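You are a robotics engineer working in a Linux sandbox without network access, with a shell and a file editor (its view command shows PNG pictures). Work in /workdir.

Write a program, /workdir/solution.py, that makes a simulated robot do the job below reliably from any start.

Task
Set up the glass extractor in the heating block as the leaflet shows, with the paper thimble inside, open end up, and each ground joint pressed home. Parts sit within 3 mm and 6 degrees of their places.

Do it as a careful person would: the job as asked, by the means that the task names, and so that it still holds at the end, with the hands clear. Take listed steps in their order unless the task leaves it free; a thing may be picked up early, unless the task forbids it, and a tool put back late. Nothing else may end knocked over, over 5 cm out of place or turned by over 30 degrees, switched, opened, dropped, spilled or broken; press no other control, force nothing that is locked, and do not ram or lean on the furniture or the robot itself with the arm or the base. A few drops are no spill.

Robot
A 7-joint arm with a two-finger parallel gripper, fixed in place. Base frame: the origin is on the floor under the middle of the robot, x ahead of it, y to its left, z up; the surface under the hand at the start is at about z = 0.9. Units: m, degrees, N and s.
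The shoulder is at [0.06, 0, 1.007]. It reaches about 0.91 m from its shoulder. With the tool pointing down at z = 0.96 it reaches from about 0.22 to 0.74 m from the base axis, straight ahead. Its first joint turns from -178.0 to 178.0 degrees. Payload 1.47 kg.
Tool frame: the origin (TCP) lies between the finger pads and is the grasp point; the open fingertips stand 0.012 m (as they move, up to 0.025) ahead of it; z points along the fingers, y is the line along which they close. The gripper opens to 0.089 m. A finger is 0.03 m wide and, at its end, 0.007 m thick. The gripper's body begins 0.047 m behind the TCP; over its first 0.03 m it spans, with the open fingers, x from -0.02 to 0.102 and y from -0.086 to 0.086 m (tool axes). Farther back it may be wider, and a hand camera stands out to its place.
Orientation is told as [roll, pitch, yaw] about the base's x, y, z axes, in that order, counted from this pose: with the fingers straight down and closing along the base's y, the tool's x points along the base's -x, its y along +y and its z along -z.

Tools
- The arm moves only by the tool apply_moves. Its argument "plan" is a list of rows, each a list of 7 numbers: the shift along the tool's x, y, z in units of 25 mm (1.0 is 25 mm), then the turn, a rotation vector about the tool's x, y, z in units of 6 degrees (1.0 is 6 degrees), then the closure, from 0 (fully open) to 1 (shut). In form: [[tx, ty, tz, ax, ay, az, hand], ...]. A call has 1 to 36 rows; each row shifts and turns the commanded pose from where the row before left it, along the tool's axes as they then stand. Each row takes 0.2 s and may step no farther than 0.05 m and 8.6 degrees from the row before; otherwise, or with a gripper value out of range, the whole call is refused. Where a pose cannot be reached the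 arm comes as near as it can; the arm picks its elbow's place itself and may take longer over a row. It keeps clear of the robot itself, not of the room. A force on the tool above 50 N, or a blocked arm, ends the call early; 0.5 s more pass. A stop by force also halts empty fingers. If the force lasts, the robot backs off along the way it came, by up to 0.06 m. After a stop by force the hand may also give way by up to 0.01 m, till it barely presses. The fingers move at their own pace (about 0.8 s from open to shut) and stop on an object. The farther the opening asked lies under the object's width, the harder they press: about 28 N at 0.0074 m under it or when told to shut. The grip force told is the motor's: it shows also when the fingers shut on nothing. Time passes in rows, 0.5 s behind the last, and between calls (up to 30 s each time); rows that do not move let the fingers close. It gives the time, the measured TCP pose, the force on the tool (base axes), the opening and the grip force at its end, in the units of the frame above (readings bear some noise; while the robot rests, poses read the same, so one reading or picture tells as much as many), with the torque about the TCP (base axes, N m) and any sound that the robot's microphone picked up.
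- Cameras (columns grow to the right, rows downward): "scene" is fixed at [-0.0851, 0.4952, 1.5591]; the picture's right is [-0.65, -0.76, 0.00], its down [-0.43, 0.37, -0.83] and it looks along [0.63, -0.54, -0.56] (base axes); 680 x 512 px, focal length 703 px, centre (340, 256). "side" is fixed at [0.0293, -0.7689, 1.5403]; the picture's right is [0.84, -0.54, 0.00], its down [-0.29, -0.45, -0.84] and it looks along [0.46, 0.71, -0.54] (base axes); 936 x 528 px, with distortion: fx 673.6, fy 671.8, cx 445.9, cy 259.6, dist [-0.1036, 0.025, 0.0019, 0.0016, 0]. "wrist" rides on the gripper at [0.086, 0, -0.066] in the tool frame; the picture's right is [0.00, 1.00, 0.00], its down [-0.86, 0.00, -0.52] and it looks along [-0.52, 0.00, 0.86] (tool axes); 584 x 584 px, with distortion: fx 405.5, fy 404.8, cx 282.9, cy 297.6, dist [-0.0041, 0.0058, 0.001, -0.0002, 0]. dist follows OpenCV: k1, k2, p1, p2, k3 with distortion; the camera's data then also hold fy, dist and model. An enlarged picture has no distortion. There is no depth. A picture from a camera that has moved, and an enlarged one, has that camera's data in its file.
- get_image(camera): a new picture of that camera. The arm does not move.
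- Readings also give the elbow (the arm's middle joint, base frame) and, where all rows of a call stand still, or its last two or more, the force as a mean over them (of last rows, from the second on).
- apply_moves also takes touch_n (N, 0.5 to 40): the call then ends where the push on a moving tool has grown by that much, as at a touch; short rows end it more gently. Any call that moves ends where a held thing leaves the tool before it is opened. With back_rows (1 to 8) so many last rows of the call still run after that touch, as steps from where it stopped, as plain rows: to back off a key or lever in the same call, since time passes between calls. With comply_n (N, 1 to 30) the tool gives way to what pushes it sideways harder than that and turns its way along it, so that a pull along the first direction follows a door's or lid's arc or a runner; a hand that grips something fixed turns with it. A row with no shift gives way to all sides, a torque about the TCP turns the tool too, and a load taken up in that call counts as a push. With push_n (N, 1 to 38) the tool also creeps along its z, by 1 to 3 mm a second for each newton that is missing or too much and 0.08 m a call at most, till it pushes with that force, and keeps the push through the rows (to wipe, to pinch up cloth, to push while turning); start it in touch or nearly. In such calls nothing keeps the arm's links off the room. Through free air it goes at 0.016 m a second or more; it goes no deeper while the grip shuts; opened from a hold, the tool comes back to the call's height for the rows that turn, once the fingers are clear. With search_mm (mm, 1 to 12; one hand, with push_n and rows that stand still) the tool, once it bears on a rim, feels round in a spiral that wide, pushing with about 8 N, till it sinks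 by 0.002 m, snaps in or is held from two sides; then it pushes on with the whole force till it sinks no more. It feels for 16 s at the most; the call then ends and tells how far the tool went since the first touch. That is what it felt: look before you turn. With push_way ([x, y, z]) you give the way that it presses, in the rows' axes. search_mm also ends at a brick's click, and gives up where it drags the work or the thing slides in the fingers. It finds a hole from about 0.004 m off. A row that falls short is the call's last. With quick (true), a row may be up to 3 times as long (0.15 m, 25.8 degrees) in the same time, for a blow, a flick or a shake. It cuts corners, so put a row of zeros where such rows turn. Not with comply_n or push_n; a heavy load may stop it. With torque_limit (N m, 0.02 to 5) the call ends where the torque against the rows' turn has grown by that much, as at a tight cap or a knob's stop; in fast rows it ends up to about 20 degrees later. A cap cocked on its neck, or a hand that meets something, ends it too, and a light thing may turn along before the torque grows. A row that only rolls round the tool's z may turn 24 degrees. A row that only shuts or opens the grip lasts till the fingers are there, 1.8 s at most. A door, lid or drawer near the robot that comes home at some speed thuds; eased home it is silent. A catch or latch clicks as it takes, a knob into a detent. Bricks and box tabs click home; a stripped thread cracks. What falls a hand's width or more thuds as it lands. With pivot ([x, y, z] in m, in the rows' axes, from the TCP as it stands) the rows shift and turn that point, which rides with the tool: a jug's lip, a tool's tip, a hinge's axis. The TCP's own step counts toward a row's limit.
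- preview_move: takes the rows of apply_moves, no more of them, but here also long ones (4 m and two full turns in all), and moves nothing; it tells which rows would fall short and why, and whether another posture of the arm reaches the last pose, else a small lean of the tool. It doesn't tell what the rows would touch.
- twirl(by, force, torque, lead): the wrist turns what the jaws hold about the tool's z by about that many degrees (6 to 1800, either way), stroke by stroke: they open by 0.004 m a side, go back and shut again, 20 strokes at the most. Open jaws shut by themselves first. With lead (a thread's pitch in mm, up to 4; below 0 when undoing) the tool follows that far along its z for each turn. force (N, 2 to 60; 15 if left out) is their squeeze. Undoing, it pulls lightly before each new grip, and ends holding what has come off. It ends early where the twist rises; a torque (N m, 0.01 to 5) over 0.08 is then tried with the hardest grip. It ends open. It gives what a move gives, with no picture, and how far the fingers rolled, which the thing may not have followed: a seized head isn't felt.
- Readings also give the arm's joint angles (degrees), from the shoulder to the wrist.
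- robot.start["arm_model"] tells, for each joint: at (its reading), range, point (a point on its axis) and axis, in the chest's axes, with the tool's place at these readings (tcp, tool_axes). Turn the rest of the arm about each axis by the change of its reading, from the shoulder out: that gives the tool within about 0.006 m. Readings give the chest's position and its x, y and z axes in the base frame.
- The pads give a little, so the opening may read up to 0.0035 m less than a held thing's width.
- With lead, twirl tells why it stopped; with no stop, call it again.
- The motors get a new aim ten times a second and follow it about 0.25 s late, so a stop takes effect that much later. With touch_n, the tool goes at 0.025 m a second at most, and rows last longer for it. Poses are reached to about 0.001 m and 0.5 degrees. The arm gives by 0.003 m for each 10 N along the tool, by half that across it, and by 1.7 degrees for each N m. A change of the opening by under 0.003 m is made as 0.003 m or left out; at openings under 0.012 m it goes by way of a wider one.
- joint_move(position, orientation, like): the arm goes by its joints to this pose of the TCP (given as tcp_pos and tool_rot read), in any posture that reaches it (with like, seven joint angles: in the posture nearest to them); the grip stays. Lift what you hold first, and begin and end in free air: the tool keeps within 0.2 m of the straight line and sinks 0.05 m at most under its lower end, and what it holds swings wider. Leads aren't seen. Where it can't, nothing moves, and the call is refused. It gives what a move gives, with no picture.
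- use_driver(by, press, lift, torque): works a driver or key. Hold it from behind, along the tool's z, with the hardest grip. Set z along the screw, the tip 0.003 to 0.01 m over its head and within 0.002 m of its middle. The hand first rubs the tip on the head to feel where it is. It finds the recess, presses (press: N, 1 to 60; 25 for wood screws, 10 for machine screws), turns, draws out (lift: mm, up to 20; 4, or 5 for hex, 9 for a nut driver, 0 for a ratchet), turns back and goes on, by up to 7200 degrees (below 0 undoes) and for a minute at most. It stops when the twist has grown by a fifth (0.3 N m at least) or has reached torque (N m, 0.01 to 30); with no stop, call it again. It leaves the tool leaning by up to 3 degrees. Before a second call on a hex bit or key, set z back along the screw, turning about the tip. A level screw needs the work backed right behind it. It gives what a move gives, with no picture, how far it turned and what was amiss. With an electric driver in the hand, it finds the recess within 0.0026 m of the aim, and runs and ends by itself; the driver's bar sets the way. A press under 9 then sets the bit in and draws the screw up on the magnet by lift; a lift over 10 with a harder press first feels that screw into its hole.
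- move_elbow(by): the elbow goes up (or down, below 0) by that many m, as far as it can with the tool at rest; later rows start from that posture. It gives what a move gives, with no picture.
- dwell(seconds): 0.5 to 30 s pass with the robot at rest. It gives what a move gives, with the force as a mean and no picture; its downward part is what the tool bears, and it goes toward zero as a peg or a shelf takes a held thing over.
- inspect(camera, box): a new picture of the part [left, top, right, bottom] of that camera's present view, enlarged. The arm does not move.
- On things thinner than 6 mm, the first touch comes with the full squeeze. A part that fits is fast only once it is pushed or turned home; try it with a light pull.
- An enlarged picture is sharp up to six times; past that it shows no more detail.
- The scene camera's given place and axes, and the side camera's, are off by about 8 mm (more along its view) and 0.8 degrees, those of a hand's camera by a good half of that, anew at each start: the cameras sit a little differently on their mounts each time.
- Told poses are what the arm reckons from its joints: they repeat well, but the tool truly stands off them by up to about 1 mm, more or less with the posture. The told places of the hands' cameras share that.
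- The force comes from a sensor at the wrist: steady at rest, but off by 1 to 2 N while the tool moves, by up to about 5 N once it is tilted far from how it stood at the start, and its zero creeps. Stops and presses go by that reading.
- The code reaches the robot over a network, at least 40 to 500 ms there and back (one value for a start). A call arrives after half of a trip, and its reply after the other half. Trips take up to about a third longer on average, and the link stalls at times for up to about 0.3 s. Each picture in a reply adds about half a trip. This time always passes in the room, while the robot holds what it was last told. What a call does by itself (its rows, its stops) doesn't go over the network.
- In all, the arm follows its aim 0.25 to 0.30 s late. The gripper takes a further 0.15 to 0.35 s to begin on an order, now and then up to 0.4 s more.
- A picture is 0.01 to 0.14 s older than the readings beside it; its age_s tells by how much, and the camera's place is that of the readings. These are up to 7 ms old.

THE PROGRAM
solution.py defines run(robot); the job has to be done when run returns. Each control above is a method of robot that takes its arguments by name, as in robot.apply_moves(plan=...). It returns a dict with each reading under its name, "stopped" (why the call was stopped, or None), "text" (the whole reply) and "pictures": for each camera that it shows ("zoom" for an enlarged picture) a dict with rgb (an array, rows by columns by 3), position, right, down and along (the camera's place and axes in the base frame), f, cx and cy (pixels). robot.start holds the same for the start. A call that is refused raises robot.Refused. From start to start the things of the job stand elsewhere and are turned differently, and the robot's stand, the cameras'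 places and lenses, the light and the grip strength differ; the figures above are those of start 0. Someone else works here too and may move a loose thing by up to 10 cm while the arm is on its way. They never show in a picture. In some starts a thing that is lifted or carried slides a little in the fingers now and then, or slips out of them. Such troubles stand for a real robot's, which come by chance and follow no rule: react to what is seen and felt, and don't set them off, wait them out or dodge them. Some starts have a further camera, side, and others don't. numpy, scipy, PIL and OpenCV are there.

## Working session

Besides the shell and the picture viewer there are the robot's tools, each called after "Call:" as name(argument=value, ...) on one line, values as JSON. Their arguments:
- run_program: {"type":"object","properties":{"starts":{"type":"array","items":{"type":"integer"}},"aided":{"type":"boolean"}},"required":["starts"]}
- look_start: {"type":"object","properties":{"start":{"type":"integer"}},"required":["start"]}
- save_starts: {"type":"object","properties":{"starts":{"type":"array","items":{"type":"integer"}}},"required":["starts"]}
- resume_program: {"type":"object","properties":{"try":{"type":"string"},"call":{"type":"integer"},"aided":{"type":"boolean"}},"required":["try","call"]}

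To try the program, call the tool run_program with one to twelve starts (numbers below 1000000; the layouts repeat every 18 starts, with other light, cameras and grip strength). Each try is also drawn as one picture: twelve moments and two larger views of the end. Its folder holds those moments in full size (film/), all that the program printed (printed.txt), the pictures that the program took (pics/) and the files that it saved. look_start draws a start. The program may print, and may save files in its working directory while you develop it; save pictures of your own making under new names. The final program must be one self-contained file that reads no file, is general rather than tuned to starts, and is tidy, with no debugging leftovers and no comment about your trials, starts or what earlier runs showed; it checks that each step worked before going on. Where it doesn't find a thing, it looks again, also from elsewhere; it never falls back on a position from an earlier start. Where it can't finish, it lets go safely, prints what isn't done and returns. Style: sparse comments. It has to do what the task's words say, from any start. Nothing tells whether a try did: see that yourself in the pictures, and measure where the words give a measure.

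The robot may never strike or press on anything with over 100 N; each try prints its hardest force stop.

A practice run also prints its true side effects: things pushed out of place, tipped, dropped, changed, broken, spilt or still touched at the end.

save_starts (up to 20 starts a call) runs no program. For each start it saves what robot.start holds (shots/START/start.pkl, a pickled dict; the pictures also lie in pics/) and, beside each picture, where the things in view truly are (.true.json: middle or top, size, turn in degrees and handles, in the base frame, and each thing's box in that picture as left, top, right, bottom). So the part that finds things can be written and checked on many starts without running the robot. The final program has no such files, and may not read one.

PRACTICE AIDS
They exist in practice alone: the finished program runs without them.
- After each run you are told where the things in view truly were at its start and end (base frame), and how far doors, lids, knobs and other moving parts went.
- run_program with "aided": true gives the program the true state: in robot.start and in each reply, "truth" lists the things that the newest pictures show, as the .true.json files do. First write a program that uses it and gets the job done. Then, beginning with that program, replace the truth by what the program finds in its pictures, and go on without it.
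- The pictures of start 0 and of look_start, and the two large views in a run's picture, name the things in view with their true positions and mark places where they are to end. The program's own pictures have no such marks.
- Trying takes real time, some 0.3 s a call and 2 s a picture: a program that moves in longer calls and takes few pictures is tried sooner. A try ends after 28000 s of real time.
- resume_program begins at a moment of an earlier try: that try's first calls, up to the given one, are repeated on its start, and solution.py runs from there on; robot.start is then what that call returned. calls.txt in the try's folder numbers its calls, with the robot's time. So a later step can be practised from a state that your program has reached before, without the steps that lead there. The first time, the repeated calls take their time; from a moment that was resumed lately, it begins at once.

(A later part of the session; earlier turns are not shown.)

```bash
cd /workdir; cat src/f_find.py
```

```text
Sighting = namedtuple('Sighting', 'sureness pose views')
SURE_SCORES = {BLOCK: 0.3, HOLDER: 0.5, FLASK: 0.22, BODY: 0.25, THIMBLE: 0.33, CONDENSER: 0.4, TUBE: 0.29,
               FLASK.fallen: 0.3, THIMBLE.fallen: 0.35, TUBE.fallen: 0.5}
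# Guesses per square metre, and how far (mm) one may be off to be still of use.
SEARCHES = {BLOCK: (2e4, 6), HOLDER: (1e5, 7), LEAFLET: (1e5, 8), BODY: (5e5, 3), CONDENSER: (2e5, 4)}


def upright(T):
    return T[..., 2, 2] > 0.98


def liberty(shape, T):
    """Ways in which a thing that rests so may be off, scaled to about 1 mm."""
    if not isinstance(shape, Part):
        return freedom(np.eye(3)[:2] * MM, [UP * 1.3 * MM / shape.span])
    axis = T[:3, 2]
    if T[2, 2] > 0.9999:
        return freedom(np.eye(3)[:2] * MM)
    across = unit(np.cross(axis, UP))
    return freedom([1.5 * MM * axis, MM * across, 0.25 * MM * UP], [0.025 * np.cross(axis, across), 0.008 * across])


def standing(spots):
    return frame(spots, UP, heading(RANDOM.uniform(0, 2 * np.pi, len(spots))))


def lying(part, spots, pitch=0.0):
    """Poses with random turns whose middle is one radius above each spot."""
    turn, roll = RANDOM.uniform(0, 2 * np.pi, (2, len(spots)))
    axis = heading(turn) * np.cos(pitch + 0 * turn)[:, None] + np.outer(np.sin(pitch + 0 * turn), UP)
    side = Rotation.from_rotvec(axis * roll[:, None]).apply(heading(turn + np.pi / 2))
    return frame(spots + UP * (part.radius - MM) - axis * part.length / 2, axis, side)


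def rolled(poses, count):
    return (poses[:, None] @ frame(0.0, UP, heading(circle(count)))).reshape(-1, 4, 4)


def search(shape, poses, views, tolerance, count=4):
    """The best few of many guesses, each improved, with their scores."""
    poses, _ = best_apart(shape, poses, support(shape, poses, views, tolerance, 3), 40 * count, 2 * tolerance)
    poses, scores = climb(shape, poses, views, tolerance * np.array([0.9, 0.6]), 30)
    poses, _ = best_apart(shape, poses, scores, 4 * count, 2 * tolerance)
    if isinstance(shape, Part):
        ends = twisted(poses, np.c_[0 * poses[:, :3, 3], np.pi * poses[:, :3, 0]], middle(shape, poses))
        poses = climb(shape, np.vstack([poses, ends[ends[:, 2, 2] > -0.9]]), views, tolerance * np.array([0.9, 0.6]))[0]
    poses, scores = climb(shape, poses, views, tolerance * np.array([0.6, 0.45, 0.35, 0.3]))
    return best_apart(shape, poses, scores, count, 2 * tolerance)


def best_roll(part, T, views):
    """The pose turned about its axis so that the part's rods are where the pictures show them."""
    poses = rolled(T[None], 720)
    scores = support(part.pointer if upright(T) else part.arms, poses, views, 0.5 * MM)
    scores = sum(np.roll(scores, k) for k in range(-2, 3)) / 5
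    return poses[scores.argmax()], scores.max()


def label_turn(T, views):
    """The block's turn as told by the dark label on its wall, and how plainly that label is seen."""
    out = heading(circle(720))
    wall = T[:3, 3] + BLOCK.radius * out + np.arange(14.5, 41)[:, None, None] * MM * UP
    dark, seen = np.zeros((2, len(out)))
    for view in views:
        grey = np.log(view.sample(view.project(wall)).mean(2) + 3)
        contrast = np.minimum(grey[:3].mean(0), grey[-3:].mean(0)) - np.percentile(grey[6:21], 20, axis=0)
        facing = (unit(view.camera[:3, 3] - wall[13]) * out).sum(1)
        weight = np.maximum(facing - 0.12, 0) * view.shows(wall[0]) * view.shows(wall[-1])
        dark, seen = dark + weight * (np.clip(contrast / 0.5, 0, 1) - 0.5), seen + weight
    window = (np.arange(len(out))[:, None] + np.arange(-48, 49)) % len(out)
    match = (dark / (seen + 0.02))[window].mean(1)
    best = match.argmax()
    return azimuth(out[best]) + np.pi / 2, 2 * match[best]


class Finder(Worker):
    """Finds the things and keeps their poses up to date."""

    def __init__(self, robot):
        super().__init__(robot)
        self.backdrop = []

    def spots(self, centres, reach, density):
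        low, high = np.min(centres, 0) - reach, np.max(centres, 0) + reach
        spots = RANDOM.uniform(low, high, (int(density * np.prod((high - low)[:2])), 3))
        spots[:, 2] = self.bench.level
        return spots[np.abs(np.hypot(spots[:, 0], spots[:, 1]) - 0.58) < 0.32]

    def seat(self, part):
        base, height, _ = SEATS[part]
        return shifted(frame(self.bench.poses[base][:3, 3], UP, self.bench.poses[BLOCK][:3, 0]), UP * height)

    def hole(self, part):
        return self.bench.poses[HOLDER] @ frame(HOLES[part])

    def resting(self, part, poses):
        """Those poses in which the part sinks into nothing and is borne on both sides of its middle."""
        gaps = self.bench.gaps(placed(poses, part.spine[:, :3]), PARTS) - part.spine[:, 3]
        lower, upper, least = gaps[:, :6].min(1), gaps[:, 5:].min(1), gaps.min(1)
        borne = (np.maximum(lower, upper) < 0.008) | (poses[:, 2, 2] == 0) & (least < 0.003)
        return poses[np.where(upright(poses), upper > -0.006, (least > -0.008) & borne)]

    def guesses(self, shape, spots, anyhow):
        """Poses in which a thing may rest at these spots: its usual ones, or all."""
        if shape is LEAFLET:
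            return frame(spots, UP, heading(azimuth(spots) - np.pi / 2 + RANDOM.uniform(-0.8, 0.8, len(spots))))
        if shape not in PARTS:
            return standing(spots)
        poses = [lying(shape, spots) if shape.rods else standing(spots)]
        if anyhow:
            gaps = self.bench.gaps(spots + UP * 0.04, PARTS)
            near = np.repeat(spots[gaps < 0.035], 4, 0)
            leaning = lying(shape, near, RANDOM.uniform(-1.1, 1.1, len(near)))
            raised = np.abs(leaning[:, 2, 2]) * (shape.length / 2 - 0.4 * shape.radius)
            leaning[:, 2, 3] += raised - RANDOM.uniform(0, 0.01, len(near))
            on_top = lying(shape, spots[gaps < 0.01] + UP * 2 * HOLDER.HALF[2])
            poses += [leaning, on_top, standing(spots[::8]) if shape.rods else lying(shape, spots)]
        poses = [self.resting(shape, kind) for kind in poses]
        places = [self.hole(shape)] if shape in HOLES else []
        places += [self.seat(shape)] if SEATS[shape][0] in self.bench.poses else []
        for T in places:
            if np.linalg.norm((spots - T[:3, 3])[:, :2], axis=1).min() < 0.02:
                poses.append(standing(T[:3, 3] + RANDOM.normal(size=(200, 3)) * [0.002, 0.002, 0]))
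        return np.vstack(poses)

    def candidates(self, shape, views, anyhow=False):
        density, tolerance = SEARCHES.get(shape, (1e5, 3))
        bare = [shape] + [BLOCK, HOLDER] * (anyhow or shape is TUBE) + [BODY] * (not anyhow)
        for view in views:
            view.cover_only([placed(T, other.skin) for other, T in self.bench.poses.items() if other not in bare])
            view.forget(self.backdrop if shape in PARTS else [], self.bench.level)
        model = shape.fallen if anyhow else shape
        spots = self.spots([view.camera[:3, 3] for view in views], 0.3, density)
        batches = (self.guesses(shape, batch, anyhow) for batch in np.array_split(spots, len(spots) // 20000 + 1))
        poses = np.vstack([batch[np.argsort(-support(model, batch, views, tolerance * MM, 3))[:1500]]
                           for batch in batches])
        poses, scores = search(model, poses, views, tolerance * MM, 6)
        if shape is HOLDER:
            poses, scores = climb(shape, rolled(poses, 2), views, np.array([4, 3, 2]) * MM)
        return best_apart(shape, poses, scores, 4, 0.065 if shape.rods else 0.02)

    def nearby(self, shape, T, views):
        """The few poses near T that these pictures show best, each with the model that holds for it."""
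        if shape not in PARTS:
            return [(shape, climb(shape, T[None], views, np.array([6, 4, 3, 2]) * MM)[0][0])]
        near = climb(shape, np.tile(T, (30, 1, 1)), views, [3 * MM], 2)[0]
        spots = self.spots([middle(shape, T)], 0.025, 5e6 if shape.rods and not upright(T) else 2e6)
        poses = np.vstack([near, self.guesses(shape, spots, not shape.rods or abs(T[2, 2]) > 0.1)])
        kinds = {shape: poses} if shape.rods else {shape: poses[upright(poses)], shape.fallen: poses[~upright(poses)]}
        return [(model, pose) for model, poses in kinds.items() if len(poses)
                for pose in search(model, poses, views, 3 * MM)[0]]

    def gauge(self, shape, T, views):
        """The pose near T that these close pictures show best, and how surely."""
        results = []
        for model, pose in self.nearby(shape, T, views):
            thing = model, pose, 3 * liberty(shape, pose)
            (pose,), (score,), aligned, _ = fit([thing], views, (1.4, 1, 0.7, 0.5, 0.5))
            pose, rods = best_roll(shape, pose, aligned) if shape.rods else (pose, 0)
            # Straight lines pass for the walls of a lying body, but not for its side tubes.
            proof = min(score, 0.7 * rods) if shape is BODY and not upright(pose) else score
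            results.append(((score + 0.4 * rods) / SURE_SCORES[model], pose, proof / SURE_SCORES[model]))
        return max(results, key=lambda result: result[0])[1:]

    def examine(self, shape, T):
        """Looks closely for a thing near T; a sureness of 1 leaves no doubt that it is there."""
        for _ in range(3):
            if shape is THIMBLE and T[2, 3] > self.bench.level + 0.08:
                dips = [90]
            else:
                dips = [52, 52, 52, 88] if upright(T) and shape.rods else [52, 52] if shape is TUBE else [65, 65]
            self.bench.poses[shape] = T
            views = self.close_ups(shape, T, dips)
            del self.bench.poses[shape]
            if len(views) < min(len(dips), 2):
                break
            guess, (T, sureness) = T, self.gauge(shape, T, views)
            self.note('confirm', shape, T, sureness)
            if np.linalg.norm(middle(shape, T) - middle(shape, guess)) < 0.02:
                return Sighting(sureness, T, views)
            if sureness < 0.6:
                break
        return Sighting(0.0, T, [])

    def hunt(self, shape, views):
        found = [self.candidates(shape, views, anyhow) for anyhow in ([False, True] if shape in PARTS else [False])]
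        poses, scores = best_apart(shape, *(np.concatenate(each) for each in zip(*found)), 6, 0.02)
        self.note('candidate', shape, poses[0], scores[0], scores * 10)
        return poses[scores > 0.1]

    def leads(self, shape):
        """Where a thing may be: first where it was last seen or put, then all over the bench."""
        yield from [T for other, T in self.bench.ghosts if other is shape]
        for sweep in range(3):
            yield from self.hunt(shape, self.overview(sweep))

    def locate(self, shape):
        self.set_opening(OPEN)
        if shape in self.bench.poses:
            self.bench.ghosts.insert(0, (shape, self.bench.poses.pop(shape)))
        best = Sighting(0.0, None, [])
        for T in self.leads(shape):
            best = max(best, self.examine(shape, T), key=lambda sighting: sighting.sureness)
            if best.sureness >= 1:
                break
        if best.sureness < 0.7:
            raise Trouble(f'the {shape.name} is nowhere to be seen')
        self.bench.poses[shape] = best.pose
        self.bench.ghosts = [ghost for ghost in self.bench.ghosts if ghost[0] is not shape]
        if shape is BLOCK:
            self.read_label(best.views)

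    def calibrate(self, shapes, views, widths):
        things = [(shape, self.bench.poses[shape], 10 * liberty(shape, self.bench.poses[shape])) for shape in shapes]
        found = fit(things, views, widths, self.wrist.error, 0.002)
        self.wrist.error, self.bench.level = found.mount, found.poses[0][2, 3]
        self.bench.poses.update(zip(shapes, found.poses))
        for view in views:
            view.camera = view.told @ found.mount

    def align(self, camera):
        """Finds how a fixed camera truly stands, from the large things, and tells whether that worked."""
        things = [(shape, self.bench.poses[shape], np.zeros((0, 6))) for shape in (BLOCK, HOLDER, LEAFLET)]
        spots = self.spots([middle(shape, T) for shape, T, _ in things], 0.1, 1e4)
        u, v = camera.lens.project(spots[camera.lens.shows(spots)]).astype(int).T
        camera.table_colour = np.median(camera.lens.logarithm()[v, u], 0)
        views = [self.picture_from(camera, middle(shape, T), 0.8 * shape.span + 0.04) for shape, T, _ in things]
        shifts = np.c_[(*grid(*[np.arange(-42, 43, 2) * MM] * 2),)] @ camera.lens.told[:3, :2].T
        scores = sum(support(shape, shifted(T, shifts), [view], 3 * MM) for (shape, T, _), view in zip(things, views))
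        for view in views:
            view.camera, view.doubt = shifted(view.camera, -shifts[scores.argmax()]), 0.0
        rough = np.linalg.inv(views[0].told) @ views[0].camera
        _, scores, _, camera.error = fit(things, views, (5, 4, 3, 2, 1.4, 1, 0.7, 0.7), rough)
        self.note('align', BLOCK, self.bench.poses[BLOCK], camera.name, *scores, camera.error[:3, 3] * 1000, np.degrees(turn_between(np.eye(4), camera.error)))
        return np.median(scores) > 0.3

    def read_label(self, views):
        T = self.bench.poses[BLOCK]
        for dip in (35, 45, None):
            turn, plain = label_turn(T, views)
            if plain > 0.6:
                self.bench.poses[BLOCK] = frame(T[:3, 3], UP, heading(turn))
                return
            if dip:
                views = views + self.close_ups(BLOCK, T, [dip] * 4)
        raise Trouble('the label on the block cannot be read')

    def first_look(self):
        """Finds everything roughly, and how the hand camera sits on its mount; gives the overview."""
        self.bench.poses, self.bench.ghosts = {}, []
        for sweep in range(3):
            views = self.overview(sweep)
            self.wrist.table_colour = np.median([view.table_colour for view in views], 0)
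            for view in views:
                view.table_colour = self.wrist.table_colour
            for shape in (BLOCK, HOLDER, LEAFLET):
                poses, scores = self.candidates(shape, views)
                self.note('survey', shape, poses[0], scores[0])
                if scores[0] > 0.25:
                    self.bench.poses[shape] = poses[0]
            if len(self.bench.poses) == 3:
                break
        else:
            raise Trouble('the block, the holder or the leaflet is nowhere to be seen')
        for view in views:
            view.cover_only([])
        self.calibrate([BLOCK, HOLDER, LEAFLET], views, (6, 4, 3, 2, 1.4, 1))
        self.bench.poses[TUBE] = self.hole(TUBE)
        for part in (CONDENSER, FLASK, THIMBLE, BODY):
            poses, scores = self.candidates(part, views)
            self.note('survey', part, poses[0], scores[0])
            self.bench.poses[part] = poses[0]
        for view in views:
            view.cover_only([])
        close = self.close_ups(BLOCK, self.bench.poses[BLOCK], [52] * 4)
        self.calibrate([BLOCK, HOLDER], views + close, (3, 2, 1.4, 1, 0.7, 0.5, 0.5))
        self.read_label(close)
        self.note('calibrated', BLOCK, self.bench.poses[BLOCK], 0)
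        return views

    def survey(self):
        views = self.first_look()
        for shape in (HOLDER, BODY, CONDENSER, THIMBLE, TUBE):
            self.locate(shape)
        for view in views:
            view.cover_only([placed(self.bench.poses[part], part.skin) for part in PARTS])
        self.backdrop = views
        self.park()
        cameras = [Camera(self.robot, name) for name in self.robot.start['pictures'] if name != 'wrist']
        self.fixed = [camera for camera in cameras if self.align(camera)]
```

```bash
cd /workdir; cat src/h_job.py
```

```text
class Job(Planner):
    def __init__(self, robot):
        super().__init__(robot)
        self.surveyed, self.done, self.doubted = False, 0, []

    def lift(self, by, **options):
        return self.slide(shifted(self.tool, UP * by), **options)

    def centred(self, T):
        """A part's pose in the tool frame once the jaws have shut on it."""
        in_hand = np.linalg.inv(self.tool) @ T
        if abs(in_hand[1, 2]) < 0.7:
            in_hand = frame(in_hand[:3, 3] * [1, 0, 1], in_hand[:3, 2] * [1, 0, 1], in_hand[:3, 0])
        return in_hand

    def views_of(self, part, T):
        centre = middle(part, T)
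        return [self.picture_of(centre, part.span + 0.025),
                *(self.picture_from(camera, centre, part.span + 0.03) for camera in self.fixed)]

    def expect(self, part, views):
        """Makes sure that a part is still there, unless a closer look has already cleared such a doubt."""
        T = self.bench.poses[part]
        score = climb(part, T[None], views, np.array([2, 1.4, 1]) * MM)[1][0]
        self.note('hover', part, T, score)
        if score < 0.12 and not any(np.linalg.norm(T[:3, 3] - place) < 0.005 for place in self.doubted):
            self.doubted.append(T[:3, 3])
            raise Trouble(f'the {part.name} is no longer in its place')

    def grasp(self, move):
        part, T = move.part, self.bench.poses[move.part]
        self.set_opening(move.opening)
        if not self.travel(shifted(T @ move.grip, UP * 0.05), move.over_part):
            raise Trouble(f'there is no way to the {part.name}')
        self.expect(part, [self.picture_of(middle(part, T), part.span + 0.015)])
        self.slide(shifted(T @ move.grip, UP * 0.04))
        if not self.slide(T @ move.grip, touch_n=8):
            self.lift(0.05)
            raise Trouble(f'the fingers met something at the {part.name}')
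        width = self.set_opening(move.width - 0.004 if part is THIMBLE else 0)
        if not -0.0045 < width - move.width < 0.003 or self.reading['grip_force'] < 4:
            self.set_opening(move.opening)
            self.lift(0.05)
            raise Trouble(f'the fingers missed the {part.name}')
        self.held, self.in_hand, self.held_width = part, self.centred(T), width
        self.ends = [T, move.goal]
        self.vacated.append(middle(part, T))
        del self.bench.poses[part]

    def gauge_held(self, doubtful=False):
        """Measures how the part lies in the fingers, and tells how far its foot has moved there."""
        part, T, tool = self.held, self.tool @ self.in_hand, self.tool
        views = self.views_of(part, T)
        axis, jaws, lever = T[:3, 2], tool[:3, 1], middle(part, T) - tool[:3, 3]
        across = np.cross(jaws, axis)
        ways = np.vstack([freedom([axis * MM, across * 0.5 * MM]),
                          *(np.r_[np.cross(turn, lever), turn] for turn in (jaws * 0.02, across * 0.004))])
        amounts = RANDOM.normal(size=(5000, 4)) * RANDOM.uniform(0, 1, (5000, 1)) * [10, 10, 18, 5]
        guesses = twisted(T, amounts @ ways, middle(part, T))
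        possible = contact(part, np.linalg.inv(tool) @ guesses, self.held_width) > 0
        amounts, guesses = amounts[possible], guesses[possible]
        # Colours find a part that has moved far, but only its edges tell whether it has moved at all.
        bare = copy.copy(part)
        bare.spots = []
        unlikely = 0.003 * np.linalg.norm(amounts, axis=1)
        scores = [support(shape, guesses, views, 1.5 * MM) - unlikely for shape in (part, bare)]
        guesses = np.vstack([best_apart(part, guesses, score, 8, 2 * MM)[0] for score in scores])
        guesses, scores = climb(bare, guesses, views, np.array([1.4, 1, 0.7, 0.5]) * MM, ways=ways)
        guesses, _ = best_apart(part, guesses, scores, 3, 2 * MM)
        fits = [fit([(bare, pose, ways)], views, (1, 0.7, 0.5, 0.5)) for pose in (T, *guesses)]
        scores = [sum(view.best_evidence(bare, pose) for view in aligned) for (pose,), _, aligned, _ in fits]
        poses, gripped = np.array([each.poses[0] for each in fits]), local(T, tool[None, :3, 3])
        scores -= 12 * np.abs((placed(poses, gripped)[:, 0] - tool[:3, 3]) @ across)
        scores -= contact(part, np.linalg.inv(tool) @ poses, self.held_width) == 0
        scores[0] += 0.1 if doubtful else 0.13
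        found = poses[np.argmax(scores)]
        self.note('held', part, found, scores[0] - (0.1 if doubtful else 0.13), max(scores[1:]), local(T, fits[0].poses[0][:3, 3]) * 1000, local(T, fits[1 + np.argmax(scores[1:])].poses[0][:3, 3]) * 1000, np.degrees(turn_between(T, found)))
        self.in_hand = np.linalg.inv(tool) @ found
        return np.linalg.norm(found[:3, 3] - T[:3, 3])

    def aim(self, goal, doubtful):
        """Brings the held part, wherever it now lies in the fingers, to this pose."""
        part = self.held
        for _ in range(3):
            tool = goal @ np.linalg.inv(self.in_hand)
            room = self.bench.room(np.array([tool, shifted(tool, -UP * 0.02)]), hand(self.held_width)).min()
            if room < -0.001 or not self.slide(tool):
                raise Trouble(f'the {part.name} has slid too far in the fingers')
            if self.gauge_held(doubtful) < 0.002:
                break
            doubtful = True
        if part is THIMBLE and goal[2, 3] > self.bench.level + 0.12:
            views = self.views_of(BODY, self.bench.poses[BODY])
            for view in views:
                view.cover_only([placed(goal, part.skin)])
            self.expect(BODY, views)

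    def lower(self, goal, depth, rise, aloft=False):
        """Lets the held part down into its place, feeling round for the opening if it lands on the rim."""
        offsets = np.vstack([np.zeros((2, 3)), 0.002 * heading(circle(5)), 0.0042 * heading(circle(9))])
        for count, offset in enumerate(offsets if depth else offsets[:1]):
            if count in (0, 1, 7):
                self.aim(shifted(goal, UP * rise), doubtful=count > 0)
            tool = shifted(goal, offset) @ np.linalg.inv(self.in_hand)
            self.slide(shifted(tool, UP * (depth + 0.012)))
            self.slide(shifted(tool, UP * (0.002 if aloft else -0.008)), step=0.004, touch_n=4)
            if aloft and not self.reading['stopped']:
                self.slide(tool, touch_n=4)
            proud = self.tool[2, 3] - tool[2, 3]
            self.note('lower', self.held, self.tool @ self.in_hand, proud * 1000, offset * 1000)
            if not (aloft or self.reading['stopped']):
                break
            if proud < (0.6 * depth if depth else 0.02):
                return
            self.lift(0.008)
        self.slide(shifted(goal, UP * rise) @ np.linalg.inv(self.in_hand))
        raise Trouble(f'the {self.held.name} does not go into its place')

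    def push(self, force, rows=4):
        return self.rows(np.zeros((rows, 6)), push_n=force, push_way=(-self.tool[2, :3]).tolist())['text']

    def press_home(self):
        """Presses on the held part until every joint below it has been heard to snap in."""
        top = self.tool[2, 3]
        for force in (22, 30, 34, 38):
            if self.snaps < JOINTS[self.held] and self.tool[2, 3] > top - 0.02:
                self.push(force)
        self.push(2)

    def release(self, opening, rise):
        part, self.held = self.held, None
        self.bench.poses[part] = self.tool @ self.in_hand
        self.set_opening(opening)
        self.lift(rise)

    def carry(self, move):
        self.note('move', move.part, move.goal, move)
        self.grasp(move)
        self.lift(0.05, step=0.012)
        if not upright(self.ends[0]):
            self.gauge_held()
        if not self.travel(shifted(move.goal @ move.grip, UP * move.rise), move.over_goal):
            raise Trouble(f'there is no way to carry the {move.part.name}')
        self.lower(move.goal, move.depth, move.rise, aloft=move.final and move.part is THIMBLE)
        # The condenser cannot be turned by itself once it is fast, so it is pressed only after a look at its turn.
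        if move.final and move.part in (BODY, TUBE):
            self.press_home()
        self.release(move.opening, move.rise)
        self.bench.poses[move.part] = self.seat(move.part) if move.final else move.goal

    def set_down(self):
        """Puts the held part wherever it is safe."""
        part, grip, width = self.held, np.linalg.inv(self.in_hand), np.full(999, self.held_width)
        choices = [self.beds(part, side * grip[:3, 1]) for side in (1, -1)]
        for places in choices + [self.stands(part)] if part in HOLES else [self.stands(part)] + choices:
            costs, postures = self.handling(places.goals @ grip, width[:len(places.goals)], 0.004, places.rise, part)
            for k in np.argsort(costs + places.costs)[:4]:
                above = shifted(places.goals[k] @ grip, UP * places.rise)
                if np.isfinite(costs[k]) and self.travel(above, postures[k]):
                    self.lower(places.goals[k], places.depth, places.rise)
                    return self.release(self.held_width + 0.008, places.rise)
        raise Trouble(f'there is no place to put the {part.name}')

    def let_go(self):
        """Frees the hand after something went wrong."""
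        for _ in range(2):
            with suppress(Trouble):
                if self.held:
                    self.set_down()
        if self.held:
            self.held, part = None, self.held
            self.lift(self.bench.level - placed(self.tool @ self.in_hand, part.skin)[:, 2].min(), touch_n=4)
            self.bench.poses[part] = self.tool @ self.in_hand
            self.set_opening(self.held_width + 0.012)
        if self.bench.room(self.tool[None], hand(OPEN))[0] < 0.04:
            self.lift(0.06, touch_n=10)

    def seated(self, part):
        T, seat = self.bench.poses[part], self.seat(part)
        return upright(T) and np.linalg.norm(T[:3, 3] - seat[:3, 3]) < (0.008 if part is THIMBLE else 0.004)

    def skew(self, part):
        return wrap(azimuth(self.bench.poses[part][:3, 0]) - azimuth(self.bench.poses[BLOCK][:3, 0])) * bool(part.rods)

    def flaw(self, part):
        if abs(self.skew(part)) > np.radians(3):
            return f'the {part.name} is turned by {np.degrees(self.skew(part)):.0f} degrees'
        if self.snaps < JOINTS.get(part, 0):
            return f'the joint of the {part.name} was not heard to go home'
        return None

    def settle(self, part):
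        """Turns a seated part right and presses it home; parts that are fast to each other share the error."""
        turning = [part, BODY] if part is CONDENSER and self.snaps >= JOINTS[part] else [part]
        twist = np.r_[0, 0, 0, -UP * np.mean([self.skew(each) for each in turning])]
        goals = {each: twisted(self.bench.poses[each], twist, self.bench.poses[each][:3, 3]) for each in turning}
        move = self.plan(part, Places(goals[part][None], np.zeros(1), 0.0, 0.05))
        if move:
            self.note('move', part, move.goal, move)
            self.grasp(move)
            self.slide(shifted(move.goal @ move.grip, UP * MM), step=0.0003)
            self.press_home()
            self.release(move.opening, move.rise)
            self.bench.poses.update(goals)

    def install(self, part):
        settled = 0
        for _ in range(10):
            self.locate(part)
            if not self.seated(part):
                move = self.next_move(part)
                if not move:
                    raise Trouble(f'the {part.name} cannot be gripped where it is')
                self.carry(move)
            elif self.flaw(part) and settled < 3:
                settled += 1
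                self.settle(part)
            else:
                return
        raise Trouble(f'the {part.name} does not get to its place')

    def take_stock(self):
        """Looks at how much of the stack still stands, and where the other parts are."""
        self.locate(BLOCK)
        for part in PARTS[:self.done]:
            self.bench.poses[part] = self.seat(part)
        self.locate(HOLDER)
        for part in PARTS[:self.done][::-1]:
            if part is not THIMBLE:
                self.locate(part)
                if self.seated(part):
                    break
                self.done = PARTS.index(part)
        for part in PARTS[self.done + 1:]:
            self.locate(part)

    def work(self):
        if self.surveyed:
            self.let_go()
            self.take_stock()
        else:
            self.survey()
            self.surveyed = True
        for part in PARTS[self.done:]:
            self.install(part)
            self.done += 1

    def finish(self):
        """Takes the hand away and tells what is not done."""
        with suppress(Trouble, self.robot.Refused):
            self.let_go()
            self.park()
        flaws = [self.flaw(part) for part in PARTS[:self.done] if {BLOCK, part} <= set(self.bench.poses)]
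        return [flaw for flaw in flaws if flaw] + [f'the {part.name} is not in its place' for part in PARTS[self.done:]]


def run(robot):
    job = Job(robot)
    for _ in range(12):
        try:
            job.work()
            break
        except (Trouble, robot.Refused, LookupError, ValueError) as trouble:
            print(f'Setback: {trouble}.')
            job.note('trouble', BLOCK, np.eye(4), str(trouble) if isinstance(trouble, Trouble) else 'EXC ' + traceback.format_exc()[-400:].replace('\n', ' '))
    undone = job.finish()
    print(f'Not done: {"; ".join(undone)}.' if undone else 'The extractor is set up.')
```

```bash
cd /workdir; cat src/d_arm.py src/e_robot.py
```

```text
class Arm:
    """The arm's joints; postures and poses come in batches."""

    def __init__(self, start):
        model = start['arm_model']
        chest = np.array(start['chest axes'])
        self.points = np.array(model['point']) @ chest + start['chest position']
        self.axes = unit(np.array(model['axis']) @ chest)
        to_zero = self.links(-np.radians([model['at']]))
        self.points, self.axes = (a[0] for a in self.joints(to_zero))
        self.tool = to_zero[0, 6] @ tool_pose(start)
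        self.low, self.high = np.radians(model['range']).T + [[0.1], [-0.1]]
        # A straight elbow or wrist is singular, and near that a joint move may end in quite another posture.
        self.low[[1, 3, 5]] = np.radians([-60, 44, 22])

    def links(self, q):
        cross = np.cross(np.eye(3), self.axes[:, None])
        turn = np.eye(3) + np.sin(q)[..., None, None] * cross + (1 - np.cos(q))[..., None, None] * (cross @ cross)
        links = np.tile(np.eye(4), (len(q), 7, 1, 1))
        links[..., :3, :3] = turn
        links[..., :3, 3] = self.points - np.einsum('njab,jb->nja', turn, self.points)
        for j in range(1, 7):
            links[:, j] = links[:, j - 1] @ links[:, j]
        return links

    def joints(self, links):
        points, axes = (np.einsum('njab,jb->nja', links[..., :3, :3], each) for each in (self.points, self.axes))
        return points + links[..., :3, 3], axes

    def tool_at(self, q):
        return self.links(q)[:, 6] @ self.tool

    def solve(self, goals, q, steps=25):
        """The postures next to q that give these tool poses, and whether they do."""
        q, miss = np.clip(q, self.low, self.high), np.ones(len(q))
        busy = np.arange(len(q))
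        for _ in range(steps):
            links = self.links(q[busy])
            (points, axes), now = self.joints(links), links[:, 6] @ self.tool
            turn = np.einsum('nab,nb->na', now[:, :3, :3], turn_between(now, goals[busy]))
            error = np.c_[goals[busy, :3, 3] - now[:, :3, 3], 0.3 * turn]
            miss[busy] = np.linalg.norm(error, axis=1)
            jacobian = np.concatenate([np.cross(axes, now[:, None, :3, 3] - points), 0.3 * axes], 2)
            ease = np.tile([1, 1, 0.6, 1, 1, 1, 1], (len(busy), 1))
            for _ in range(2):
                eased = jacobian * ease[..., None]
                damped = eased.transpose(0, 2, 1) @ eased + 3e-4 * np.eye(6)
                step = ease * (eased @ np.linalg.solve(damped, error[..., None]))[..., 0]
                ease = ease * np.where(step > 0, q[busy] < self.high, q[busy] > self.low)
            step *= 0.4 / np.maximum(np.abs(step).max(1, keepdims=True), 0.4)
            q[busy] = np.clip(q[busy] + step, self.low, self.high)
            busy = busy[miss[busy] > 0.0005]
            if not len(busy):
                break
        return q, miss < 0.001

    def postures(self, goals):
        """Postures for these tool poses, each with the index of its pose."""
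        wrist = goals[:, :3, 3] - 0.25 * goals[:, :3, 2] - self.points[0]
        index = np.flatnonzero(np.linalg.norm(wrist, axis=1) < 0.73)
        if not len(index):
            return np.zeros((0, 7)), index
        wrist = wrist[index]
        bend = np.arccos(np.clip(np.linalg.norm(wrist, axis=1) / 0.66, 0, 0.95))
        q = np.zeros((len(index), 7))
        q[:, 0], q[:, 1], q[:, 3] = azimuth(wrist), np.arccos(unit(wrist)[:, 2]) - bend - 0.2, 0.4 + 2 * bend
        basis = frame(0.0, self.axes[4], np.cross(self.axes[5], self.axes[4]))[:3, :3]
        rest = self.links(q)[:, 3, :3, :3].transpose(0, 2, 1) @ goals[index, :3, :3] @ self.tool[:3, :3].T
        q[:, 4:] = Rotation.from_matrix(basis.T @ rest @ basis).as_euler('ZYZ')
        q, found = self.solve(goals[index], q)
        return q[found], index[found]

    def strain(self, q):
        """Grows as a posture gets awkward."""
        room = np.minimum(q - self.low, self.high - q)
        return 0.4 * np.abs(q[:, 2]) + 0.15 * q[:, 4] ** 2 + 2.5 * np.maximum(0.3 - room, 0).sum(1)

    def bulk(self, q):
        """Tool poses, spheres round the forearm and the wrist, and the rods that the hand has to keep clear of."""
        links = self.links(q)
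        points, axes = self.joints(links)
        shoulder, elbow, wrist = points[:, 0], points[:, 3], points[:, 4]
        centres = ([wrist - back * axes[:, 4] for back in np.linspace(0.06, 0.34, 6)]
                   + [elbow, points[:, 6], wrist + 0.04 * axes[:, 5], wrist - 0.04 * axes[:, 5]])
        rods = [(shoulder - 0.3 * UP, shoulder, 0.1), (shoulder, elbow, 0.08), (centres[5], wrist, 0.05)]
        return links[:, 6] @ self.tool, np.stack(centres, 1), rods


def tips_ahead(opening):
    return np.sqrt(0.055 ** 2 - (opening / 2 - 0.009) ** 2) - 0.030


FINGER = np.array([(x, y, 0, 0) for x, y in zip(*grid(np.linspace(-15, 15, 5), [0, 7]))]
                  + [(x, 0, -back, 0) for x, back in zip(*grid([-15, 15], [7, 14, 21, 28, 36, 45]))]
                  + [(x, r, -back, r)
                     for back, r, count in ((5, 5, 4), (13, 7, 3), (23, 8.5, 3), (35, 10, 2), (52, 15, 1))
                     for x in np.linspace(r - 15, 15 - r, count)]) * MM
FINGER_OUTLINE = np.array([(x, y, z) for x in (-15, 16)
                           for y, z in ((-0.3, 0.5), (7, 0.5), (13, -12), (25, -55), (0, -55))]) * MM
PALM = np.array([(0, -25, -88, 24), (0, 0, -88, 24), (0, 25, -88, 24), (0, 0, -122, 46), (0, 0, -160, 52),
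                 (0, 0, -205, 56), (-45, 0, -130, 36), (92, 0, -77, 28), (72, 0, -102, 18), (55, 0, -122, 18)]) * MM


def hand(opening):
    """Spheres (x, y, z, radius) that fill the hand, in the tool frame: one finger, the other, then the rest."""
    half = opening / 2
    finger = np.vstack([FINGER + [0, half, tips_ahead(opening), 0], (0, half + 0.024, -0.06, 0.02),
                        (0, half / 2 + 0.032, -0.085, 0.022), (0, half / 2 + 0.016, -0.05, 0.008)])
    return np.vstack([finger, finger * [1, -1, 1, 1], PALM])


def loaded(part, in_hand, width):
    return np.vstack([hand(width), np.c_[placed(in_hand, part.skin), np.zeros(len(part.skin))]])


class Bench:
    """Where the things are thought to be, and (as ghosts) where a lost one may be as well."""
    REACH = 0.86

    def __init__(self, arm, level, poses):
        self.arm, self.level, self.poses, self.ghosts = arm, level, poses, []

    def gaps(self, points, without=()):
        """Distances to the nearest thing, exact up to some centimetres."""
        height = points[..., 2] - self.level
        gap = np.minimum(height, np.maximum(self.REACH - np.hypot(points[..., 0], points[..., 1]), height - 0.45))
        for shape, T in [*self.poses.items(), *self.ghosts]:
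            if shape not in without:
                near = ((points - middle(shape, T)) ** 2).sum(-1) < (shape.span + 0.08) ** 2
                gap[near] = np.minimum(gap[near], shape.distance(local(T, points[near])))
        return gap

    def room(self, poses, spheres, without=()):
        return (self.gaps(placed(poses, spheres[..., :3]), without) - spheres[..., 3]).min(-1)

    def arm_room(self, q):
        tool, centres, rods = self.arm.bulk(q)
        spheres = hand(OPEN)
        spheres = spheres[(spheres[:, 3] > 0.006) & (spheres[:, 2] > -0.14)]
        own = [(rod_gap(placed(tool, spheres[:, :3]), a[:, None], b[:, None]) - spheres[:, 3]).min(1) - radius
               for a, b, radius in rods]
        return np.min([self.gaps(centres).min(1) - 0.065, *own], 0)

    def route(self, start, goal, load, carried=None):
        """Postures to pass so that the load's spheres touch nothing, and a carried axis leans no more than it must."""
        ends = np.array([start, goal])
        rise = np.r_[np.linspace(0, 0.25, 11), RANDOM.uniform(0, 0.3, 69)]
        spread = 0.002 * np.maximum(np.arange(80) - 10, 0)
        shift = (RANDOM.normal(size=(80, 2, 3)) * spread[:, None, None]).clip(-0.25, 0.25)
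        tools = self.arm.tool_at(ends)
        height = tools[:, 2, 3]
        shift[..., 2] = np.maximum(shift[..., 2] + height.min() + rise[:, None] * 1.5 - height, 0)
        vias = self.arm.solve(shifted(tools, shift).reshape(-1, 4, 4), np.tile(ends, (80, 1)), 12)[0].reshape(80, 2, 7)
        vias[0] = ends
        for via in vias:
            corners = np.vstack([start, via, goal])
            corners = corners[np.r_[True, np.abs(np.diff(corners, axis=0)).max(1) > 0.02]]
            corners = np.vstack([corners[:max(len(corners) - 1, 1)], goal])
            path = subdivided(corners, 0.03)
            tools = self.arm.tool_at(path)
            room = np.minimum(self.room(tools, load), self.arm_room(path) + 0.015)
            gone = np.linalg.norm(tools[:, None, :3, 3] - tools[[0, -1], :3, 3], axis=2)
            need = np.minimum((room[[0, -1]] - 0.002 + 0.15 * gone).min(1), 0.018)
            lean = np.zeros(2) if carried is None else np.arccos(np.clip(tools[:, 2, :3] @ carried, -1, 1))
            if (room >= need).all() and lean.max() < lean[[0, -1]].max() * 1.3 + 0.3:
                return corners
        return None


def subdivided(corners, step):
    legs = [np.linspace(a, b, int(np.abs((b - a) / step).max()) + 2)[1:] for a, b in zip(corners, corners[1:])]
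    return np.vstack([corners[0], *legs])

STRIDES = np.array([0.9, 0.6, 0.9, 0.7, 1.1, 0.9, 2.2])


class Worker:
    """Moves the arm among the known things and takes pictures."""

    def __init__(self, robot):
        self.robot, self.reading = robot, robot.start
        self.arm = Arm(robot.start)
        self.bench = Bench(self.arm, 0.9, {})
        self.wrist, self.fixed = Camera(robot, 'wrist'), []
        self.mount = np.linalg.inv(self.tool) @ self.wrist.lens.told
        self.opening, self.held, self.in_hand, self.held_width = OPEN, None, None, 0.0
        self.snaps, self.ends = 0, []

    @property
    def tool(self):
        return tool_pose(self.reading)

    @property
    def posture(self):
        return np.radians(self.reading['joint angles'])

    def load(self):
        return loaded(self.held, self.in_hand, self.held_width) if self.held else hand(self.opening)

    def call(self, control, **arguments):
        self.reading = getattr(self.robot, control)(**arguments)
        heard = self.reading['text'].partition('heard:')[2].partition('\n')[0]
        self.snaps = max(self.snaps + heard.count('snap') - heard.count('pop'), 0)
        narrower = self.reading['grip_width'] < self.held_width - 0.003
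        if self.held and (narrower or 'left the tool' in self.reading['text']):
            part, self.held = self.held, None
            self.call('dwell', seconds=1.5)
            if self.reading['grip_width'] > 0.008 and self.reading['grip_force'] > 4:
                self.held, self.held_width = part, self.reading['grip_width']
                raise Trouble(f'the {part.name} slid in the fingers')
            last = self.tool @ self.in_hand
            self.bench.ghosts += [(part, T) for T in self.ends if np.linalg.norm((T - last)[:2, 3]) < 0.06]
            raise Trouble(f'the {part.name} slipped out of the fingers')
        return self.reading

    def rows(self, plan, **options):
        closure = 1 - self.opening / OPEN
        return self.call('apply_moves', plan=[[*map(float, row), float(closure)] for row in plan], **options)

    def set_opening(self, opening):
        if opening != self.opening:
            self.opening = opening
            self.rows(np.zeros((3, 6)))
        return self.reading['grip_width']

    def slide(self, goal, step=0.02, **options):
        """Moves the tool in a straight line and tells whether it got there."""
        start = self.tool
        shift, turn = local(start, goal[:3, 3]), turn_between(start, goal)
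        count = int(min(max(np.linalg.norm(shift) / step, np.linalg.norm(turn) / 0.1), 35)) + 1
        shifts = Rotation.from_rotvec(np.outer(np.arange(count), turn / count)).inv().apply(shift / count)
        self.rows(np.c_[shifts / 0.025, np.tile(np.degrees(turn) / 6 / count, (count, 1))], **options)
        return np.linalg.norm(self.tool[:3, 3] - goal[:3, 3]) < 0.0025

    def travel(self, goal, posture):
        """Goes to a tool pose round everything that is known, and tells whether it got there."""
        for stride in (1, 0.35):
            path = self.bench.route(self.posture, posture, self.load(), self.in_hand[:3, 2] if self.held else None)
            if path is None:
                return False
            path = subdivided(path, stride * STRIDES)[1:]
            with suppress(self.robot.Refused):
                if all(self.swing(T, q) for q, T in zip(path, [*self.arm.tool_at(path)[:-1], goal])):
                    return True
        return False

    def swing(self, goal, posture):
        self.call('joint_move', position=goal[:3, 3].tolist(), orientation=tool_angles(goal),
                  like=np.degrees(posture).tolist())
        if self.reading['stopped']:
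            raise Trouble('the arm was stopped on its way')
        return np.abs(self.posture - posture).max() < 0.5

    def fingers(self):
        outline = FINGER_OUTLINE + [0, self.reading['grip_width'] / 2, tips_ahead(self.reading['grip_width'])]
        return [placed(self.tool, outline * [1, side, 1]) for side in (1, -1)]

    def picture_of(self, centre, span):
        self.wrist.lens.told = self.tool @ self.mount
        return self.wrist.picture_of(centre, span, self.fingers())

    def picture_from(self, camera, centre, span):
        """A picture by a fixed camera, without what the arm hides in it."""
        _, centres, rods = self.arm.bulk(self.posture[None])
        spheres = hand(self.reading['grip_width'])
        spheres = spheres[spheres[:, 3] > 0.012]
        spheres = np.vstack([np.c_[placed(self.tool, spheres[:, :3]), spheres[:, 3]],
                             np.c_[centres[0], np.full(len(centres[0]), 0.055)],
                             *(np.c_[np.linspace(a[0], b[0], 8), np.full(8, 0.07)] for a, b, _ in rods[:2])])
        eye = camera.lens.told
        spheres = spheres[local(eye, spheres[:, :3])[:, 2] < local(eye, centre)[2] + 0.02]
        ring = heading(circle(10)) @ eye[:3, :3].T
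        return camera.picture_of(centre, span, self.fingers() + [s[:3] + s[3] * ring for s in spheres])

    def tiles(self):
        size = self.wrist.lens.size
        return [self.wrist.picture(size * at, size / 4, self.fingers()) for at in product((0.25, 0.75), repeat=2)]

    def go_to_see(self, cameras, costs):
        """Takes the hand camera to the handiest of these poses and gives its index, or None."""
        goals = cameras @ np.linalg.inv(self.mount)
        free = np.flatnonzero(np.isfinite(costs))
        free = free[(self.bench.room(goals[free], self.load()) > 0.02) & (goals[free, 2, 3] > self.bench.level + 0.11)]
        q, index = self.arm.postures(goals[free])
        index = free[index]
        if len(q):
            costs = costs[index] + self.arm.strain(q) + 0.25 * np.abs(q - self.posture) @ [1, 1, 1, 1, 0.8, 0.8, 0.4]
            costs[self.bench.arm_room(q) < 0.005] = np.inf
            for k in np.argsort(costs)[:8]:
                if np.isfinite(costs[k]) and self.travel(goals[index[k]], q[k]):
                    return index[k]
        return None

    def close_ups(self, shape, T, dips, margin=0.025):
        """Pictures of a thing from several sides, looking down by about so many degrees."""
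        centre, span = middle(shape, T), shape.span + margin
        way, down, roll, distance = grid(circle(12), np.radians([25, 40, 52, 64, 76, 88]), circle(4),
                                         0.11 + span * np.array([1.1, 1.6]))
        sight = heading(way) * np.cos(down)[:, None] - np.outer(np.sin(down), UP)
        right = Rotation.from_rotvec(sight * roll[:, None]).apply(heading(way + np.pi / 2))
        cameras = frame(centre - sight * distance[:, None], sight, right)
        marks = placed(T, shape.middle * [[0.4], [1], [2]])
        rays = marks[:, None] - sight[:, None, None] * np.linspace(0.01, 0.2, 14)[:, None]
        others = [s for s in self.bench.poses if s is shape or self.bench.poses[s][2, 3] < T[2, 3] - 0.005 and s.glass]
        hidden = (self.bench.gaps(rays, others).min(2) < 0.004).sum(1)
        costs = 1.5 * hidden + 4 * distance
        views = []
        for dip in dips:
            k = self.go_to_see(cameras, costs + np.abs(np.degrees(down) - dip) / (20 if dip < 90 else 4))
            if k is None:
                break
            views.append(self.picture_of(centre, span))
            apart = np.degrees(np.arccos(np.clip(sight @ sight[k], -1, 1)))
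            costs = np.where(apart < 20, np.inf, costs + np.maximum(55 - apart, 0) ** 2 / 400)
        return views

    def park(self):
        """Lifts the hand well clear of everything."""
        way, out, high = grid(azimuth(self.tool[:3, 3]) + np.radians([0, -20, 20]), [0.36, 0.42], [0.36, 0.42])
        places = heading(way) * out[:, None] + np.outer(self.bench.level + high, UP)
        self.go_to_see(frame(places, -UP, -heading(way)) @ self.mount, -20 * high)

    def overview(self, sweep=0):
        """Pictures from straight above, in an arc round the place that the scene camera looks at."""
        shoulder = self.arm.points[0] * [1, 1, 0]
        ahead = azimuth(View(self.robot.start['pictures']['scene']).aim_at(self.bench.level) - shoulder)
        ways = ahead + np.radians([-52, -26, 0, 26, 52] if sweep % 2 else [-36, -12, 12, 36])
        out, high, roll = grid(np.array([0.53, 0.5, 0.46, 0.4]), [0.43, 0.47, 0.51], np.radians([-90, -75, -105]))
        costs = 20 * (high + np.abs(out - (0.53, 0.46, 0.4)[sweep])) + np.abs(roll + np.pi / 2)
        views = []
        for way in ways if self.posture[0] < ahead else ways[::-1]:
            places = shoulder + np.outer(out, heading(way)) + np.outer(self.bench.level + high, UP)
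            self.go_to_see(frame(places, -UP, heading(way + roll)), costs)
            views += self.tiles()
        return views
```

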